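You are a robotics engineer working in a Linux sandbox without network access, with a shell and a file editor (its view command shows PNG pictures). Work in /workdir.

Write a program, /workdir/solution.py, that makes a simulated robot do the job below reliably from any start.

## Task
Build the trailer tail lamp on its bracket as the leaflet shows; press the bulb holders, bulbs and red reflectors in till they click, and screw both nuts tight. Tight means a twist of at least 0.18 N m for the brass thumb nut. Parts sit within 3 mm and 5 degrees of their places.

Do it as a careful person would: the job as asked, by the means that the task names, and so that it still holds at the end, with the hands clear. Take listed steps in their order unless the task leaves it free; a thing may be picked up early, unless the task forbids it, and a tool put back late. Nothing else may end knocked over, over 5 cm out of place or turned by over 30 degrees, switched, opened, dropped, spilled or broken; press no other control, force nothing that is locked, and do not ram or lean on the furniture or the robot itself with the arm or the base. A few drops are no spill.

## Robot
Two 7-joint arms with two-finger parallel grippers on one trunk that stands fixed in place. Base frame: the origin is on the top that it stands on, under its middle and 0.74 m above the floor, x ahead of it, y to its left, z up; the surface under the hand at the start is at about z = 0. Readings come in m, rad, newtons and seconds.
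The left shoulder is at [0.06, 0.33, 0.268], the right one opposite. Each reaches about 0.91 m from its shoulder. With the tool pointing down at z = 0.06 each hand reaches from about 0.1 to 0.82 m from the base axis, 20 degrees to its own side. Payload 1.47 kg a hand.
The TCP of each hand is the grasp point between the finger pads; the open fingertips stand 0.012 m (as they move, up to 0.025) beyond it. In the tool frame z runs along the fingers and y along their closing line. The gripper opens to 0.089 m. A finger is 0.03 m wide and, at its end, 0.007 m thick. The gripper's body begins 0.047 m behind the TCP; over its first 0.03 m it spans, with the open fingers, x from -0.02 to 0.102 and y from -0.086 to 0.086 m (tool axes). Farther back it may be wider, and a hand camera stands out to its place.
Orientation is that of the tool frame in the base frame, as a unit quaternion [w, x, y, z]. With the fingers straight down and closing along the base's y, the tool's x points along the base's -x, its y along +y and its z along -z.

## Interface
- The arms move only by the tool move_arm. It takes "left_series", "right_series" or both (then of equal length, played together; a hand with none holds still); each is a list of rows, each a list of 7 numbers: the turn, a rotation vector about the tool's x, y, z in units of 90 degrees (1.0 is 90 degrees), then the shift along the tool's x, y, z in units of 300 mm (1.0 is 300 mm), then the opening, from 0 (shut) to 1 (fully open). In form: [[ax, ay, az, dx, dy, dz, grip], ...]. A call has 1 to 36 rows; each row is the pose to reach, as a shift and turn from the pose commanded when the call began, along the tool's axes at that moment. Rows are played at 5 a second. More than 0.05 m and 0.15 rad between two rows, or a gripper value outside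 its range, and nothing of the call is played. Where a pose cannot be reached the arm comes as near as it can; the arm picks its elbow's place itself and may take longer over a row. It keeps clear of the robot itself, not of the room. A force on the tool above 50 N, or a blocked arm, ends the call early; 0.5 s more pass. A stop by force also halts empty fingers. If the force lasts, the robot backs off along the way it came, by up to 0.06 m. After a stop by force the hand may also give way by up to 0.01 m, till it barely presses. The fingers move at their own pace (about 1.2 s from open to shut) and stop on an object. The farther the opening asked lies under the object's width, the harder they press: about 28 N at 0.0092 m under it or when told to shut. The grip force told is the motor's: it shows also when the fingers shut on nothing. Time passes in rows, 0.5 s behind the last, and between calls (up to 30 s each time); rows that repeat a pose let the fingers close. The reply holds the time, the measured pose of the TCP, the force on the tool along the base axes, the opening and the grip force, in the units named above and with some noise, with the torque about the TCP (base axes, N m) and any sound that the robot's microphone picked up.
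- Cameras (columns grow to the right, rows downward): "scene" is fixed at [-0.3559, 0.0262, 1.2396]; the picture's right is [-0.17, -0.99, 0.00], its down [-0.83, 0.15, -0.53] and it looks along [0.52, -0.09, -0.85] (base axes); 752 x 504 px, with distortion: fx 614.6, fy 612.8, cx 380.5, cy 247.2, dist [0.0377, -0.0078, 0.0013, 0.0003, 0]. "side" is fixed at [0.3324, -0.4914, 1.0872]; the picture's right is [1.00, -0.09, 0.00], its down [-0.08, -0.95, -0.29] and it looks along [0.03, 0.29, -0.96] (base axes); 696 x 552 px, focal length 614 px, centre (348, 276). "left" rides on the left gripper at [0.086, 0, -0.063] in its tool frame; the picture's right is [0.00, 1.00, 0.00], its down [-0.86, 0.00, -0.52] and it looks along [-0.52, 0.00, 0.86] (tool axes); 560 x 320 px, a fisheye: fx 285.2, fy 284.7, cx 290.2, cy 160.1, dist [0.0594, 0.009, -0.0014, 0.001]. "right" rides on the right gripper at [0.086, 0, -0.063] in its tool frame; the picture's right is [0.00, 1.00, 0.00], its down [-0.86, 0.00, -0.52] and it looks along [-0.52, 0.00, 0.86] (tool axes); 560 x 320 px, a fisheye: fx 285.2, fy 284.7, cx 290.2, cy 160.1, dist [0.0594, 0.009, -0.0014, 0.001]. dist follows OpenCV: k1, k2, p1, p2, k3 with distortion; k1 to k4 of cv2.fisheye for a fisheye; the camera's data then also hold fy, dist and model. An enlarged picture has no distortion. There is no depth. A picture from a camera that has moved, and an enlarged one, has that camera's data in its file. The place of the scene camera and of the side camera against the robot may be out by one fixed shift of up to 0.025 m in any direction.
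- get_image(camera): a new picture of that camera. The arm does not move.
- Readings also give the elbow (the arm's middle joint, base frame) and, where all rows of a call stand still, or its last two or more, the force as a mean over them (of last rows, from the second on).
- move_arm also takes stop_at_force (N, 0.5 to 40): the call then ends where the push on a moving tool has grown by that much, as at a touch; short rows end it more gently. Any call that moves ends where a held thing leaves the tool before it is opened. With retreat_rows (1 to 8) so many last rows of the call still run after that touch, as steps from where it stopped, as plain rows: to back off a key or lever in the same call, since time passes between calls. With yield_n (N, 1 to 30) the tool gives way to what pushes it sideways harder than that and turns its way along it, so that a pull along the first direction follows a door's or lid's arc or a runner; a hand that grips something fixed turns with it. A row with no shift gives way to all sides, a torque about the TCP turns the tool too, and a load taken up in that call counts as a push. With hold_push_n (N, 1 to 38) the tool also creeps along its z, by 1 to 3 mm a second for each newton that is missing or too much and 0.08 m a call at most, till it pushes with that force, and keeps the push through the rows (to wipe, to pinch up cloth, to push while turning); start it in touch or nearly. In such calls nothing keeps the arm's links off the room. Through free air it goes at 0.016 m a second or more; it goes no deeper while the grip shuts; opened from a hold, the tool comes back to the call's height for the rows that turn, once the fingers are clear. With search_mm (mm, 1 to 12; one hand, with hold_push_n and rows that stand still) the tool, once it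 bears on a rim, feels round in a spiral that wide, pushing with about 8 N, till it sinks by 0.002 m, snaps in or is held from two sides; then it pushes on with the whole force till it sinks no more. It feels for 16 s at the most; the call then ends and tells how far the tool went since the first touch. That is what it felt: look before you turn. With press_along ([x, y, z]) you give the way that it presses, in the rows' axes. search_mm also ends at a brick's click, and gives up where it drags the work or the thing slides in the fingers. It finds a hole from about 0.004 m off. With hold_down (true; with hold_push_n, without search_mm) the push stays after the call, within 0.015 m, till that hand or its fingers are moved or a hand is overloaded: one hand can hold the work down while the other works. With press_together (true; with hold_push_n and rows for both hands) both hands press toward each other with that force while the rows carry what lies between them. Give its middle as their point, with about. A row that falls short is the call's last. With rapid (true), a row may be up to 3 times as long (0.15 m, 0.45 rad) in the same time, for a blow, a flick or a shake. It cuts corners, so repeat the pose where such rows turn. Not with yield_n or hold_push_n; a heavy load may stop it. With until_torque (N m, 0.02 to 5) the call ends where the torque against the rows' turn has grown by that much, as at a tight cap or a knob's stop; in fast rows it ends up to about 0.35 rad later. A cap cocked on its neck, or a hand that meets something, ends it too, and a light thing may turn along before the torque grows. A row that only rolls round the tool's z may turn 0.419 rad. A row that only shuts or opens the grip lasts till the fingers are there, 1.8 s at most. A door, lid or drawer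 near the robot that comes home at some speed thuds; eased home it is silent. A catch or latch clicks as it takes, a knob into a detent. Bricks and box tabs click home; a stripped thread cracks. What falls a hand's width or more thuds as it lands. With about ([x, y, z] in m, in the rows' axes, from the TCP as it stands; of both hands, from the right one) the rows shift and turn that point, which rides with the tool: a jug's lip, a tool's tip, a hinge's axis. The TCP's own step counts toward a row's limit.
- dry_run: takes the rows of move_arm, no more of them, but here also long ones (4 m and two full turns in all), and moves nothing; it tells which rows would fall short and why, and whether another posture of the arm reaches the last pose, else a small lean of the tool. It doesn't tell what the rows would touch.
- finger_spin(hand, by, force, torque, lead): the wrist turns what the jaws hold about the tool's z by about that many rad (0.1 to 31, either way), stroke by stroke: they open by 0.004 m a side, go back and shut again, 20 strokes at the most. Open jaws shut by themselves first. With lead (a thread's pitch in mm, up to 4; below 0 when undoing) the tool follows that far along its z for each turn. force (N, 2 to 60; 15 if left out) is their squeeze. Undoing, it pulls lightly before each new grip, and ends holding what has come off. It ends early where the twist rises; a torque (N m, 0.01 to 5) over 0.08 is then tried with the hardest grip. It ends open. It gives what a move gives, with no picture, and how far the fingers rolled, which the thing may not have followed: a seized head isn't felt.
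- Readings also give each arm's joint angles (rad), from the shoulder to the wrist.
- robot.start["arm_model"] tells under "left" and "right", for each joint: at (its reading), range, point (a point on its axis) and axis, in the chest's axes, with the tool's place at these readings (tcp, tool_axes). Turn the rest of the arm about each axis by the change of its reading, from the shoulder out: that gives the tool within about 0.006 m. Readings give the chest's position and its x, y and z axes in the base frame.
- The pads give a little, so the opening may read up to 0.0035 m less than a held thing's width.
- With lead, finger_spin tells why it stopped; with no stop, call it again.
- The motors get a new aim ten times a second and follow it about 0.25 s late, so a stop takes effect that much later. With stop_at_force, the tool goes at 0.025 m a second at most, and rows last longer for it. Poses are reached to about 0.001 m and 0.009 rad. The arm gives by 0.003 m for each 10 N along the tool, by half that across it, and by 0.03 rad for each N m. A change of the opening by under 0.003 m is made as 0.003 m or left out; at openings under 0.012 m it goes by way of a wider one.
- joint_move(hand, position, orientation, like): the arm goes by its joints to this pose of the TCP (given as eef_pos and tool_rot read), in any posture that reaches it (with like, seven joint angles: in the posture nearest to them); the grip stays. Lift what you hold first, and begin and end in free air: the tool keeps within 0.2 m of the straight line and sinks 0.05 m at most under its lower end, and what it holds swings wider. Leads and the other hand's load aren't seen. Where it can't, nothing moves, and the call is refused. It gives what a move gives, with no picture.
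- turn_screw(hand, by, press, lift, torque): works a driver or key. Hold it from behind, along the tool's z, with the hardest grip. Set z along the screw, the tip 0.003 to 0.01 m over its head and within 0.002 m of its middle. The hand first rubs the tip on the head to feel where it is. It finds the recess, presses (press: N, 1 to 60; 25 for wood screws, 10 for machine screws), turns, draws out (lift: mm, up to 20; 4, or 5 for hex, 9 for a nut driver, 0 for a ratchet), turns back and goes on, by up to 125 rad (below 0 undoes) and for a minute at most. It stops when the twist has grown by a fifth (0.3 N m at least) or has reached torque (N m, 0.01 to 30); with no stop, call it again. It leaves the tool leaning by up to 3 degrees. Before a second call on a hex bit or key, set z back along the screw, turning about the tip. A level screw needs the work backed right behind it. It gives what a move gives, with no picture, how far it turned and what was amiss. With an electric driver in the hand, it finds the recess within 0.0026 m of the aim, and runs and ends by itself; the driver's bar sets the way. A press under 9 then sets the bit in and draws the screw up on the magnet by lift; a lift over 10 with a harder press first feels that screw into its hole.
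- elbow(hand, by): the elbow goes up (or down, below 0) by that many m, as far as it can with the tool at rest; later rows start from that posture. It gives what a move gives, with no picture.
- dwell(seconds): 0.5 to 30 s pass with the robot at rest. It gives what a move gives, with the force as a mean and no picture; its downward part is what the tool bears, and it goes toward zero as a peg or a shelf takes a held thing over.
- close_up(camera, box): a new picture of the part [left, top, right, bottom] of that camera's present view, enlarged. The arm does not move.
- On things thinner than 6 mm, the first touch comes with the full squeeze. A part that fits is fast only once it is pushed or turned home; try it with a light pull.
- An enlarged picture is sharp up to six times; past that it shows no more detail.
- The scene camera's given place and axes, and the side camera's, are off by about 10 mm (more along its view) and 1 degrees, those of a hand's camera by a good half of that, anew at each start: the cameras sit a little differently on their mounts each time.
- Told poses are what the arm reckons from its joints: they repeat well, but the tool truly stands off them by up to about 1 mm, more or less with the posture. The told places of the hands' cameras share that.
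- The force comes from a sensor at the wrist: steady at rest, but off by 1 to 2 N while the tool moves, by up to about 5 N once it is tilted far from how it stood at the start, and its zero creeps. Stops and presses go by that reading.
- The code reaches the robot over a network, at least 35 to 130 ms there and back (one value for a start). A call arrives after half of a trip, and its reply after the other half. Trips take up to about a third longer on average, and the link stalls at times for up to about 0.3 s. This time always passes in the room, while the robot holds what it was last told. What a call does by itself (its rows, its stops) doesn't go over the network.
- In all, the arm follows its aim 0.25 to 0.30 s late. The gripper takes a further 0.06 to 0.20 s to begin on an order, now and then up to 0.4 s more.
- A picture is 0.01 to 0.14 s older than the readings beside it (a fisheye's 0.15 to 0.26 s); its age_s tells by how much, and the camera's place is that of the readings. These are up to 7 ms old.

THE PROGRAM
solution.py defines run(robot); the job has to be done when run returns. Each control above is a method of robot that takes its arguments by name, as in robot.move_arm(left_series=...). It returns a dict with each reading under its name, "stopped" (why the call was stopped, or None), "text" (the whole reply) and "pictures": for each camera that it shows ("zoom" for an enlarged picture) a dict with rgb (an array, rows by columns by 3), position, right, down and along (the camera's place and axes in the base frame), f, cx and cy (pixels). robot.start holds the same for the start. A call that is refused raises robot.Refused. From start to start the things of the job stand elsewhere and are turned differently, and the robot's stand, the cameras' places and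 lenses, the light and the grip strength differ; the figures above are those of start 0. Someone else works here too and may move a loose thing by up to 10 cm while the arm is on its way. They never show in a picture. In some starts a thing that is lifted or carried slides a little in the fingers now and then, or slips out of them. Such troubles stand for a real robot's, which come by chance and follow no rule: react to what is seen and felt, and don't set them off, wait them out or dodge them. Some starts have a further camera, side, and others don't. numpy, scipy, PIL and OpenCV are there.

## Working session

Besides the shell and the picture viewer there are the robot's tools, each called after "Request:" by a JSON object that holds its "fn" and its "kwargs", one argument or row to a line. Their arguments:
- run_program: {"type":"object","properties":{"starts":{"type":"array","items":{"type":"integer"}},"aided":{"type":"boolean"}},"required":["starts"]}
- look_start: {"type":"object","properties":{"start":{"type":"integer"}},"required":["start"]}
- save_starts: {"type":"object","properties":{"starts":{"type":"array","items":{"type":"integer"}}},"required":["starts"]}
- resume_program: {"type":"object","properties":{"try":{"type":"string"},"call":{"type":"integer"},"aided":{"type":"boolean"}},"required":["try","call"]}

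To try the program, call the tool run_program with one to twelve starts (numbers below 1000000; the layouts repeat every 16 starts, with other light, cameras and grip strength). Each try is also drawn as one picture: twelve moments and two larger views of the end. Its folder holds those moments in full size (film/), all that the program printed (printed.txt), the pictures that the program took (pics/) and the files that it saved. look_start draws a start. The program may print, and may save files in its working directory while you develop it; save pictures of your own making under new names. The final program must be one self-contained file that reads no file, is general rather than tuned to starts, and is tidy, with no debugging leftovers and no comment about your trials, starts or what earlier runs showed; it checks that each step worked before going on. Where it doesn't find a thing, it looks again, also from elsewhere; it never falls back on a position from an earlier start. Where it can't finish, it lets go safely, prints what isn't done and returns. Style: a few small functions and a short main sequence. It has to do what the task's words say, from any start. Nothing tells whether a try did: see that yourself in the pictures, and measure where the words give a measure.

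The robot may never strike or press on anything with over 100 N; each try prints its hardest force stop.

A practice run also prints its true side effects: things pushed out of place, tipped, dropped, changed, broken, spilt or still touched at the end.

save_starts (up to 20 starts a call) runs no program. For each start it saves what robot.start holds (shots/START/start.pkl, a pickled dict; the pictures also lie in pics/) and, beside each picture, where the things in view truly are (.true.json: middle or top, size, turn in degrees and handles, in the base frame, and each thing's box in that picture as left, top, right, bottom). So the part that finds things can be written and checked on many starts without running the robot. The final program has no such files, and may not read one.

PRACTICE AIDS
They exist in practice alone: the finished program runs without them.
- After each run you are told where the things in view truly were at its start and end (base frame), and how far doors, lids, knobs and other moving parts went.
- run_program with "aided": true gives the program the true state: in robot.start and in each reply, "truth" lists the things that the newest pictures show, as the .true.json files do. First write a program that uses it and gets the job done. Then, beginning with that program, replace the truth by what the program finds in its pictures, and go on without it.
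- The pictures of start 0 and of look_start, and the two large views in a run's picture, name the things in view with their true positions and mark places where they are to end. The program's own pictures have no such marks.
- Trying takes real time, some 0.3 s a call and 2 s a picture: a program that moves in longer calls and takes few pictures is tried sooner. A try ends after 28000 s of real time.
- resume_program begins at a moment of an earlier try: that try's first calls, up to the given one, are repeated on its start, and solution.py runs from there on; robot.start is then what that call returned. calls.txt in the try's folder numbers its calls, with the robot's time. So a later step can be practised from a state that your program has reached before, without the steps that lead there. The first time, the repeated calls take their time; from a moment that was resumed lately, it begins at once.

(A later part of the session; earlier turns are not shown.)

```bash
cd /workdir && cat src/40_looking.py src/50_shapes.py src/60_seeing.py
```

```text
# ---------------------------------------------------------------- taking pictures

COLOURS = {  # ranges of hue, of saturation, of brightness against the table's and against that nearby
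    "red": ((-20, 14), (0.38, 2)), "orange": ((18, 41), (0.5, 2)), "brass": ((39, 62), (0.3, 2)), "blue": ((195, 235), (0.22, 2)),
    "wood": ((22, 46), (0.22, 0.66)), "plain": (None, (-1, 0.35)), "dark": (None, (-1, 0.35), (-1, 0.82)),
    "pale": (None, (-1, 0.25), (0.88, 9)), "white": (None, (-1, 0.28), (0.9, 9), (1.06, 9))}
CAMERA = Pose(np.array([0.086, 0.0, -0.063]), turn([0.0, -0.543, 0.0]) @ turn([0.0, 0.0, np.pi / 2]))


class View:
    """An enlarged picture from a hand's camera, round a point and some angle to each side of it."""

    def __init__(self, arm, point, angle):
        cell, lens = arm.cell, arm.cell.robot.start["pictures"][arm.name]
        x, y, z = (arm.pose @ CAMERA).inverse() @ point
        off = np.arctan2(np.hypot(x, y), z)
        middle = [lens["cx"], lens["cy"]] + lens["f"] * off * (1 + lens["dist"][0] * off ** 2) * unit(np.array([x, y]))
        size, half = np.array(lens["rgb"].shape[1::-1]), lens["f"] * angle * np.array([1.0, 0.6])
        middle = np.clip(middle, half, size - half)
        cell.call("dwell", seconds=0.5)
        picture = cell.call("close_up", camera=arm.name, box=np.r_[middle - half, middle + half].astype(int).tolist())["pictures"]["zoom"]
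        self.arm, self.point, self.rgb, self.f = arm, point, np.asarray(picture["rgb"], np.uint8), picture["f"]
        self.centre = np.array([picture["cx"], picture["cy"]]) - 0.5
        axes = np.array([picture["right"], picture["down"], picture["along"]]).T
        self.told, self.tool = Pose(np.array(picture["position"]), Rotation.from_matrix(axes).as_matrix()), arm.pose
        self.balls = np.concatenate([a.chain.balls(a.joints[None], hand_balls(a.opening)[a is arm:])[0] for a in cell.arms])
        self.develop()

    def develop(self):
        """Take out the colour cast, and work out the slopes in units of the picture's grain."""
        smooth = cv2.GaussianBlur(np.float32(self.rgb), (0, 0), 0.9)
        some = smooth[::4, ::4].reshape(-1, 3)
        grey = some[(np.ptp(some, axis=1) < 0.22 * some.max(1)) & (some.max(1) > 70)]
        smooth = smooth / np.median(grey if len(grey) > 100 else some + 1, 0)
        hue, saturation, brightness = cv2.split(cv2.cvtColor(smooth, cv2.COLOR_RGB2HSV))
        self.scale = self.f / np.linalg.norm(self.point - self.camera.p)
        coarse = cv2.resize(np.uint8(np.clip(brightness * 100, 1, 255)), None, None, *[min(1.0, 200 / self.scale)] * 2, cv2.INTER_AREA)
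        nearby = cv2.resize(np.float32(cv2.medianBlur(coarse, 17)), hue.shape[::-1]) / 100
        self.tones = [(hue + 60) % 360 - 60, saturation, brightness, brightness / nearby]
        slopes = np.gradient(smooth, axis=(1, 0))
        grain = 0.004 + 2.5 * np.median(np.linalg.norm(slopes[0][::3, ::3], axis=2))
        self.slopes = [slope / np.float32(grain) for slope in slopes]

    @lru_cache(20)
    def colour(self, name):
        """For each pixel, how far it is of a colour (0 to 1). A mirror has none, but is "busy" with edges."""
        if name == "busy":
            edgy = np.float32(np.abs(self.grain(1.0)) > 0.4)
            return np.clip(4 * cv2.GaussianBlur(edgy, (0, 0), 0.005 * self.scale), 0, 1) * self.colour("plain")
        within = [np.minimum(tone - span[0], span[1] - tone) / soft
                  for tone, span, soft in zip(self.tones, COLOURS[name], (6, 0.12, 0.15, 0.1)) if span]
        return np.clip(0.5 + np.min(within, 0), 0, 1)

    @lru_cache(8)
    def grain(self, blur):
        """For each pixel, the doubled direction across the edges near it, as a complex number of size 0 to 1."""
        gx, gy = self.slopes
        xx, yy, xy = (cv2.GaussianBlur(np.einsum("ijk,ijk->ij", a, b), (0, 0), blur) for a, b in ((gx, gx), (gy, gy), (gx, gy)))
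        return np.pad(((xx - yy + 2j * xy) / (xx + yy + 1.0))[1:-1, 1:-1], 1)

    @property
    def camera(self):
        return self.told @ self.arm.camera_error

    def pixels(self, points):
        local = self.camera.inverse() @ points
        return local[..., :2] / np.maximum(local[..., 2:], 1e-3) * self.f + self.centre

    def look_up(self, image, points, offsets=np.zeros((1, 3))):
        """The values of an image at each point plus each offset."""
        camera = self.camera
        x, y, z = np.float32(camera.inverse() @ points).T[:, :, None] + np.float32(offsets @ camera.R).T[:, None]
        scale, (cx, cy) = np.float32(self.f) / np.maximum(z, 1e-3), np.float32(self.centre + 0.5)
        height, width = image.shape
        return image.take(np.int32(np.clip(y * scale + cy, 0, height - 1)) * width + np.int32(np.clip(x * scale + cx, 0, width - 1)))

    def rays(self, pixels):
        return np.c_[(pixels - self.centre) / self.f, np.ones(len(pixels))] @ self.camera.R.T

    def sees(self, points, blocks=(), margin=0.0):
        """Which points are in the picture and hidden neither by the robot nor by the blocks."""
        pixels, eye = self.pixels(points), self.camera.p
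        seen = ((pixels > 2) & (pixels < np.array(self.rgb.shape[1::-1]) - 3)).all(1)
        seen[seen] = ~balls_hide(self.balls + [0, 0, 0, margin / 3], eye, points[seen])
        for b in [*self.arm.cell.own, *blocks]:
            seen[seen] = ~b.hides(eye, points[seen], margin)
        return seen


def viewpoints(arm, point, distance, slant, yaws):
    """Clear postures from which the arm's camera sees a point, each with a cost."""
    sight = CAMERA.R @ unit(np.array([0.0, -0.12, 1.0]))
    tools = [downward([0, 0, 0], yaw, lean) for yaw in yaws for lean in (-0.35, 0.0, 0.3, 0.6, 0.9, 1.2)]
    tools = [t.shifted(point - t @ (CAMERA.p + sight * distance)) for t in tools]
    q, k = arm.postures(tools)
    if not len(q):
        return []
    carried, blocks = arm.carried(), arm.cell.own + arm.cell.blocks()
    clear = (arm.clearance(q, carried) > ON_THE_WAY + [0.01, 0.01, 0.01]).all(1)
    found = []
    for posture, tool, balls in zip(q[clear], np.array(tools)[k[clear]], arm.chain.balls(q, carried[1:])[clear]):
        eye, spots = tool @ CAMERA.p, point + np.r_[level(around(4)) * 0.02, [UP * 0]] + UP * 0.045
        hidden = np.any([balls_hide(balls, eye, spots)] + [b.hides(eye, spots) for b in blocks], 0).mean()
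        cost = 3 * hidden + 2 * abs(np.arccos(unit(eye - point)[2]) - slant) + arm.effort(posture[None])[0] + 0.7 * arm.resting
        found.append((cost, arm, posture))
    return found


def look_at(arms, point, distance, angle, slant=0.3, yaws=around(12), whim=0.0):
    """Take a picture of a point from some distance; with a whim, from a less obvious side."""
    found = [f for arm in arms for f in viewpoints(arm, point, distance, slant, yaws)]
    found.sort(key=lambda f: f[0] + whim * f[1].cell.random.random())
    for _, arm, posture in found[:4]:
        if arm.travel(posture, tries=1):
            return View(arm, point, angle)
    return None


# ---------------------------------------------------------------- what the things look like (sizes in mm)

MM = 0.001


def ring(radius, z, x=0.0, y=0.0, sides=48):
    return (level(np.linspace(0, 2 * np.pi, sides + 1)) * radius + [x, y, z]) * MM


def oblong(xs, ys, z):
    return np.array([[xs[i], ys[j], z] for i, j in ((0, 0), (1, 0), (1, 1), (0, 1), (0, 0))]) * MM


def dots(line, step):
    """Evenly spaced points on a line of straight legs, each with the line's direction: (n, 6)."""
    legs = np.diff(line, axis=0)
    ends = np.cumsum(np.linalg.norm(legs, axis=1))
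    count = max(int(ends[-1] / step), min(len(legs) * 3, 14))
    at = (np.arange(count) + 0.5) * ends[-1] / count
    k = np.searchsorted(ends, at)
    return np.c_[line[k + 1] - unit(legs[k]) * (ends[k] - at)[:, None], unit(legs[k])]


class Shape:
    """A thing in its own frame, put together from turned bodies, boxes, holes, lines and spots of colour."""

    def __init__(self, step):
        self.step, self.bodies, self.solids, self.holes, self.paint = step * MM, [], [], [], {}
        self.marks, self.skin = np.zeros((0, 6)), np.zeros((0, 3))

    def lines(self, *lines):
        self.marks = np.vstack([self.marks] + [dots(line, self.step) for line in lines])
        return self

    def turned(self, *profile, x=0.0, y=0.0, outline=True):
        """A convex body round an upright axis, from its profile of (radius, height) pairs."""
        self.bodies += [np.vstack([ring(r, z, x, y)[1:] for r, z in profile])] * outline
        self.skin = np.vstack([self.skin] + [ring(r, z, x, y, 8)[1:] for r, z in (profile[0], max(profile), profile[-1])])
        self.solids += [post(np.array([x, y, z0]) * MM, min(r0, r1) * MM, (z1 - z0) * MM) for (r0, z0), (r1, z1) in zip(profile, profile[1:])]
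        return self

    def box(self, xs, ys, zs, edges=True, frame=upright([0, 0, 0])):
        rims = [frame @ oblong(xs, ys, z) for z in zs]
        self.solids.append(block(frame, *np.array([xs, ys, zs]) * MM))
        self.skin = np.vstack([self.skin] + [np.r_[rim[1:], dots(rim, 0.025)[:, :3]] for rim in rims])
        return self.lines(*rims[zs[1] - zs[0] < 5:]) if edges else self

    def hole(self, radius, top, bottom, x=0.0, y=0.0, narrows_to=None):
        self.holes.append((np.array([x, y, top]) * MM, radius * MM, dots(ring(narrows_to or radius, bottom, x, y), self.step)))
        return self.lines(ring(radius, top, x, y))

    def painted(self, colour, *spots):
        self.paint[colour] = np.vstack(spots)
        return self

    def edges(self, eye):
        """The edges that show from an eye point: points on them and their directions."""
        found = [self.marks]
        for cloud in self.bodies:
            sight = unit(cloud.mean(0) - eye)
            flat = (cloud - eye) @ np.linalg.svd(sight[None])[2][1:].T / ((cloud - eye) @ sight)[:, None]
            hull = cv2.convexHull(np.float32(flat), returnPoints=False)[:, 0]
            found.append(dots(cloud[np.r_[hull, hull[0]]], self.step))
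        exits = [f[:, :3] for f in found]
        for middle, radius, far_rim in self.holes:
            mouth = eye + (far_rim[:, :3] - eye) * ((middle[2] - eye[2]) / (far_rim[:, 2:3] - eye[2]))
            inside = (np.linalg.norm(mouth - middle, axis=1) < radius - 0.0005) & (eye[2] > middle[2])
            found.append(far_rim[inside])
            exits.append(mouth[inside])
        found, exits = np.vstack(found), np.vstack(exits)
        end_on = np.abs((unit(found[:, :3] - eye) * found[:, 3:]).sum(1)) > 0.85
        found = found[~np.any([end_on] + [solid.hides(eye, exits, -0.0001) for solid in self.solids], 0)]
        return found[:, :3], found[:, 3:]

    @cached_property
    def middle(self):
        return (self.skin.min(0) + self.skin.max(0)) / 2

    def blocks(self, pose):
        return [Block(pose @ solid.pose, solid.half, solid.radius) for solid in self.solids]

    def balls(self, pose):
        return np.c_[pose @ self.skin, np.full(len(self.skin), 0.002)]


SOCKETS, STUDS, PEG_LINE, PLATE_TOP = (-62, 0, 62), (-120, 120), -66, 4


def bracket_shape():
    shape = Shape(5).box((-160, 160), (-93.3, 47), (0, PLATE_TOP)).box((-140, 140), (-30, 30), (PLATE_TOP, 14))
    for x in SOCKETS:
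        shape.hole(9.5, 14, PLATE_TOP, x).lines(oblong((x - 20, x + 20), (-52, -40), PLATE_TOP))
    for x in STUDS:
        shape.turned((4, 14), (4, 69), (3, 70), x=x).lines(ring(3, 70, x))
        shape.turned((8, PLATE_TOP), (8, 10), (7, 11), x=x, y=PEG_LINE)
    shape.painted("dark", *[oblong((-x, x), (-18, 18), 14)[1:] for x in (31, 100)])
    shape.painted("pale", oblong((-95, 95), (-84, 39), PLATE_TOP)[1:], oblong((-150, 150), (-84, 0), PLATE_TOP)[1:])
    return shape.painted("orange", ring(2, PLATE_TOP, -62, -46, 2)).painted("red", ring(2, PLATE_TOP, 0, -46, 2))


def strip_shape(colour, height, window, stud_hole):
    shape = Shape(5).box((-140, 140), (-30, 30), (0, height))
    for x, radius in [(x, window) for x in SOCKETS] + [(x, stud_hole) for x in STUDS]:
        shape.hole(radius, height, 0, x)
    return shape.painted(colour, *[oblong((-x, x), (-20, 20), height)[1:] for x in (31, 93, 130)])


def holder_shape(colour):
    shape = Shape(2).turned((8, 0), (8, 11.3)).turned((12, 11.3), (12, 27.5), (11.5, 28)).hole(7.8, 28, 16.2)
    return shape.painted(colour, ring(9.8, 27, sides=8), ring(9, 18, sides=4))


def cup_shape():
    shape = Shape(3).turned((25.5, 0), (25.5, 26), outline=False).lines(ring(25.6, 26)).hole(23.2, 26, 2.8, narrows_to=12.4)
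    return shape.painted("busy", ring(23, 26, sides=8))


def lens_shape(colour):
    shape = Shape(3.5).turned((21, 0), (21, 7)).turned((25.5, 7), (25.5, 8.6))
    shape.turned((21.7, 8.6), (21.7, 26.3), (18.4, 32.8), (12.4, 37), (4, 38))
    return shape.painted(colour, ring(17, 26, sides=8), ring(8, 30, sides=3))


def bulb_shape(colour):
    shape = Shape(2).turned((6.5, 0.7), (7.2, 1.5), (7.2, 17), outline=False)
    shape.turned((9.4, 17), (9.4, 37.7), (8.6, 40), (5.6, 42.3), (2, 43))
    shape.lines(ring(6.9, 1), *[ring(9.5, z) for z in (17, 22, 24.7, 29, 31.7)])
    shape.painted(colour, *[np.array([[-6, y, z] for y in (-4, 0, 4)]) * MM for z in (19.5, 35, 38)])
    return shape.painted("plain", ring(3, 7, sides=4))


def washer_shape():
    return Shape(2).turned((11, 0), (11, 3)).hole(4.4, 3, 0).painted("white", ring(7.8, 3, sides=10))


def nut_shape():
    return Shape(2).turned((12.8, 0), (12.8, 16)).lines(ring(12.8, 16)).hole(4, 16, 0).painted("brass", ring(8.5, 16, sides=10))


def reflector_shape():
    shape = Shape(3).turned((20, 0), (20, 12), (17, 13.6), (4, 14.2)).lines(ring(20, 9.8))
    return shape.painted("red", ring(14, 13.6, sides=8), ring(6, 14, sides=3))


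def rack_shape():
    shape = Shape(4).box((-50, 50), (-20, 70), (0, 6)).box((-50, 50), (30, 66), (6, 18))
    for x in (-35, 0, 35):
        shape.lines(ring(8.5, 18, x, 48))
    return shape.painted("wood", oblong((-43, 43), (-13, 20), 6)[1:], oblong((-18, 18), (37, 60), 18)[1:], oblong((0, 0), (-12, 12), 6)[1:3])


def rest_shape():
    return Shape(5).box((-130, 130), (-22, 22), (0, 12)).box((-98, -82), (-36, 36), (0, 12)).box((82, 98), (-36, 36), (0, 12))


def leaflet_shape():
    sheet = Pose(UP * 0.003, turn([np.pi / 3, 0, 0]))
    shape = Shape(8).box((-212, 212), (0, 301), (-2, 0), frame=sheet).box((-212, 212), (0, 160), (0, 3), edges=False)
    shape.lines(*[sheet @ oblong((-x, x), (95, y), 0) for x, y in ((203, 183), (101.5, 271))], sheet @ oblong((0, 101.5), (7, 95), 0))
    shape.painted("dark", sheet @ (np.array([[52, 140, 0], [52, 55, 0], [150, 61, 0], [-152, 225, 0], [-150, 50, 0]]) * MM))
    return shape.painted("pale", *[sheet @ oblong((-x, x), (14, y), 0)[1:] for x, y in ((195, 110), (95, 195), (10, 103))])


def tape_shape():
    return Shape(5).turned((55, 0), (55, 48)).lines(ring(55, 48), ring(39, 48)).painted("red", ring(47, 48, sides=12))


def can_shape():
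    return Shape(5).turned((53, 0), (53, 125)).lines(ring(53, 125)).painted("busy", ring(48, 125, sides=12))


class Grip:
    """How wide a part is between the fingers, between which heights, and how low they may reach at its seat."""

    def __init__(self, width, band, lowest):
        self.width, self.band, self.lowest = width * MM, np.array(band) * MM, lowest * MM


@dataclass(eq=False)
class Kind:
    """A sort of thing: its shape, the turns that make it look different, how it is gripped and how it is laid out."""
    name: str
    shape: Shape
    yaws: tuple = (0.0,)
    grip: Grip = None
    stance: Pose = field(default_factory=lambda: upright([0, 0, 0]))

    @property
    def round(self):
        return all(solid.radius for solid in self.shape.solids)

    def alike(self, pose):
        """The poses in which it would look the same and have the same side down."""
        return [pose.spun(a) for a in around(1 if abs(pose.R[2, 2]) < 0.9 else 16 if self.round else 2)]

    def resting(self, tilt):
        """Its pose on the bench when it is tipped over by an angle."""
        pose = Pose(np.zeros(3), turn([0, tilt, 0]))
        return pose.shifted(-(pose @ self.shape.middle) * [1, 1, 0] - UP * (pose @ self.shape.skin)[:, 2].min())


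LAMP_COLOURS = ("orange", "red", "white")
LYING = Pose(np.array([-21.5, 0, 9.5]) * MM, turn([0, np.pi / 2, 0]))
BRACKET = Kind("bracket", bracket_shape(), around(120))
LEAFLET = Kind("leaflet", leaflet_shape(), around(90))
RACK = Kind("rack", rack_shape(), around(48))
REST = Kind("gasket's rest", rest_shape())
TAPE = Kind("tape", tape_shape())
CAN = Kind("can", can_shape())
GASKET = Kind("gasket", strip_shape("blue", 4, 13, 5), around(120)[:60], Grip(60, (0, 4), -3), upright([0, 0, 0.012]))
COVER = Kind("cover", strip_shape("dark", 34, 23, 5), around(120)[:60], Grip(60, (0, 34), 12))
HOLDERS = [Kind(f"{c} holder", holder_shape(c), grip=Grip(24, (10, 28), 16)) for c in LAMP_COLOURS]
BULBS = [Kind(f"{c} bulb", bulb_shape(c), around(24), Grip(19, (17, 38), 26.5), LYING) for c in LAMP_COLOURS]
LENSES = [Kind(f"{c} lens", lens_shape(c), grip=Grip(43, (10, 28), 12)) for c in LAMP_COLOURS]
CUP = Kind("cup", cup_shape(), grip=Grip(51, (0, 26), 10))
WASHER = Kind("washer", washer_shape(), grip=Grip(22, (0, 3), -2.5), stance=upright([0, 0, 0.018]))
NUT = Kind("nut", nut_shape(), grip=Grip(26, (0, 16), 4))
REFLECTOR = Kind("reflector", reflector_shape(), grip=Grip(40, (0, 11), 3))


# ---------------------------------------------------------------- finding shapes in pictures

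def sample(image, pixels):
    pixels = np.float32(pixels)
    return cv2.remap(image, pixels[..., 0], pixels[..., 1], cv2.INTER_LINEAR, borderMode=cv2.BORDER_REPLICATE)


def match_edges(view, shape, pose, reach, blocks):
    """The picture's edge next to each visible edge point of the shape, up to some metres off.

    Gives the points, the normal of the plane through the eye and that edge, and how clear the edge is (0 to 1).
    """
    eye = view.camera.p
    points, directions = shape.edges(pose.inverse() @ eye)
    points, directions = pose @ points, directions @ pose.R.T
    seen = view.sees(points, blocks, 0.001)
    points, directions = points[seen], directions[seen]
    if not len(points):
        return points, points, np.zeros(0), 0.0
    at = view.pixels(points)
    along = unit(view.pixels(points + 1e-4 * directions) - at)
    across = along[:, ::-1] * [1, -1]
    span = np.maximum(reach * view.f / np.linalg.norm(points - eye, axis=1), 1.2)
    steps = np.linspace(-1.2, 1.2, 2 * int(min(span.max(), 20)) + 9)
    spots = at[:, None] + (span[:, None] * steps)[..., None] * across[:, None]
    gx, gy = (sample(slope, spots) for slope in view.slopes)
    slope, stray = (np.linalg.norm(gx * way[:, None, :1] + gy * way[:, None, 1:], axis=2) for way in (across, along))
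    clear = np.clip((slope ** 2 - 4 * stray ** 2) / (slope ** 2 + 1.0), 0.0, 1.0)
    a, b, c = slope[:, :-2], slope[:, 1:-1], slope[:, 2:]
    clear = clear[:, 1:-1] * ((b >= a) & (b > c))
    best = np.arange(len(at)), np.argmax(clear * b ** 0.3 * np.exp(-steps[1:-1] ** 2), 1)
    shift = steps[1:-1][best[1]] + (steps[1] - steps[0]) * np.clip(0.5 * (a - c)[best] / np.minimum((a - 2 * b + c)[best], -1e-9), -1, 1)
    found = at + (span * shift)[:, None] * across
    return points, unit(np.cross(view.rays(found), view.rays(found + along))), clear[best], seen.mean()


def fit(views, shape, pose, spread, reaches, blocks=(), axes=np.eye(3), calibrate=False):
    """Move a shape till its edges lie on those in the views.

    The spread tells how far it may be off: three shifts and three turns along the given axes. With calibrate,
    the place of the camera on its hand is put right as well.
    """
    arm, change = views[0].arm, np.zeros(12)
    start, mount = pose, arm.camera_error
    stiffness = np.diag(np.r_[spread, [0.005, 0.005, 0.01, 0.01, 0.01, 0.01] if calibrate else np.full(6, 1e-7)] ** -2.0)
    for reach in reaches:
        matches = [(view, view.camera, *match_edges(view, shape, pose, reach, blocks)[:3]) for view in views]
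        rows, misses, weights, noises = [], [], [], []
        for view, camera, points, normals, clear in matches:
            rows.append(np.c_[normals @ axes, np.cross(points - pose.p, normals) @ axes,
                              -normals @ camera.R, -np.cross(points - camera.p, normals) @ camera.R])
            misses.append(((points - camera.p) * normals).sum(1))
            noises.append(0.25 * np.maximum(reach, 1.5 * np.linalg.norm(points - camera.p, axis=1) / view.f))
            weights.append(clear * min(1.0, 60 / (len(clear) + 1)))
        rows, misses, weights, noises = (np.concatenate(x) for x in (rows, misses, weights, noises))
        step = np.zeros(12)
        for width in (4.0, 2.0, 1.5, 1.0, 1.0):
            w = weights / (noises ** 2 + ((misses + rows @ step) / width) ** 2)
            step = -np.linalg.solve((rows.T * w) @ rows + stiffness, (rows.T * w) @ misses + stiffness @ change)
        change += step
        pose = start.nudged(np.r_[axes @ change[:3], axes @ change[3:6]])
        if calibrate:
            arm.camera_error = mount @ Pose(change[6:9], turn(change[9:]))
    return pose


def likeness(view, shape, pose, blocks=()):
    """How well the picture shows the shape in this pose (0 to 1), and what share of it is in sight."""
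    _, _, clear, share = match_edges(view, shape, pose, 0.2 * shape.step, blocks)
    colours = [1.0]
    for colour, spots in shape.paint.items():
        spots = (pose @ spots)[view.sees(pose @ spots, blocks)]
        colours.append(view.look_up(view.colour(colour), spots).mean() if len(spots) else 0.5)
    return (clear.mean() * min(1.0, 0.25 + min(colours)) if share else 0.0), share


def coloured_spots(view, colour, height, size, stride):
    """Points at a height over the table where the picture shows a colour, and edges within some distance."""
    wide = int(size * view.scale) + 1
    patch = cv2.dilate(view.colour(colour), np.ones((2 * stride + 1,) * 2)) > 0.5
    patch &= cv2.blur(np.abs(view.grain(1.0)), (wide, wide)) > 0.12
    rays, eye = view.rays(np.argwhere(patch[::stride, ::stride])[:, ::-1] * stride), view.camera.p
    rays = rays[unit(rays)[:, 2] < -0.45]
    return eye + rays * ((height - eye[2]) / rays[:, 2:])


def guesses(view, shape, stance, yaws, blocks, count, within):
    """Rough poses for a thing that rests in the given stance: where its colours and edges suit the picture best."""
    colour, main = next(iter(shape.paint.items()))
    size, stride = np.ptp(shape.skin, axis=0).max(), max(1, round(0.9 * shape.step * view.scale))
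    anchor = main[np.argmin(np.linalg.norm(main - main.mean(0), axis=1))]
    spots = coloured_spots(view, colour, (stance @ anchor)[2], min(2 * size, 0.11), stride)
    spots = spots[within.distance(spots) < 0]
    spots, found, chosen = spots[view.sees(spots, blocks)], [], []
    for yaw in yaws:
        pose = upright([0, 0, 0], yaw) @ stance
        pose, good, paint = pose.shifted(-(pose @ anchor)), spots, np.ones(len(spots))
        for name, places in shape.paint.items():
            paint = np.minimum(paint, view.look_up(view.colour(name), good, pose @ places).mean(1))
            good, paint = good[paint > 0.45], paint[paint > 0.45]
        tiles = np.floor(good[:, :2] / (size + 0.04)) @ [1, 1000]
        for tile in np.unique(tiles):
            here, middle = good[tiles == tile], good[tiles == tile].mean(0)
            points, directions = (x[::1 + len(x) // 70] @ pose.R.T for x in shape.edges(pose.shifted(middle).inverse() @ view.camera.p))
            along = unit(np.subtract(*view.pixels(points + pose.p + middle + [1e-4 * directions, 0 * directions]))) @ [1, -1j]
            edges = (view.look_up(view.grain(0.5 * stride), here, points + pose.p) @ np.complex64(-along ** 2)).real / (len(points) + 1)
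            score = edges * np.minimum(1.0, 0.25 + paint[tiles == tile])
            for _ in range(2):
                k = np.argmax(score)
                found.append((score[k], pose.shifted(here[k])))
                score[np.linalg.norm(here - here[k], axis=1) < min(0.6 * size, 0.02)] = 0.0
    for score, pose in sorted(found, key=lambda f: -f[0]):
        if score > 0.25 and len(chosen) < count and all(np.abs(pose @ shape.skin - p @ shape.skin).max() > 3 * shape.step for p in chosen):
            chosen.append(pose)
    return chosen
```

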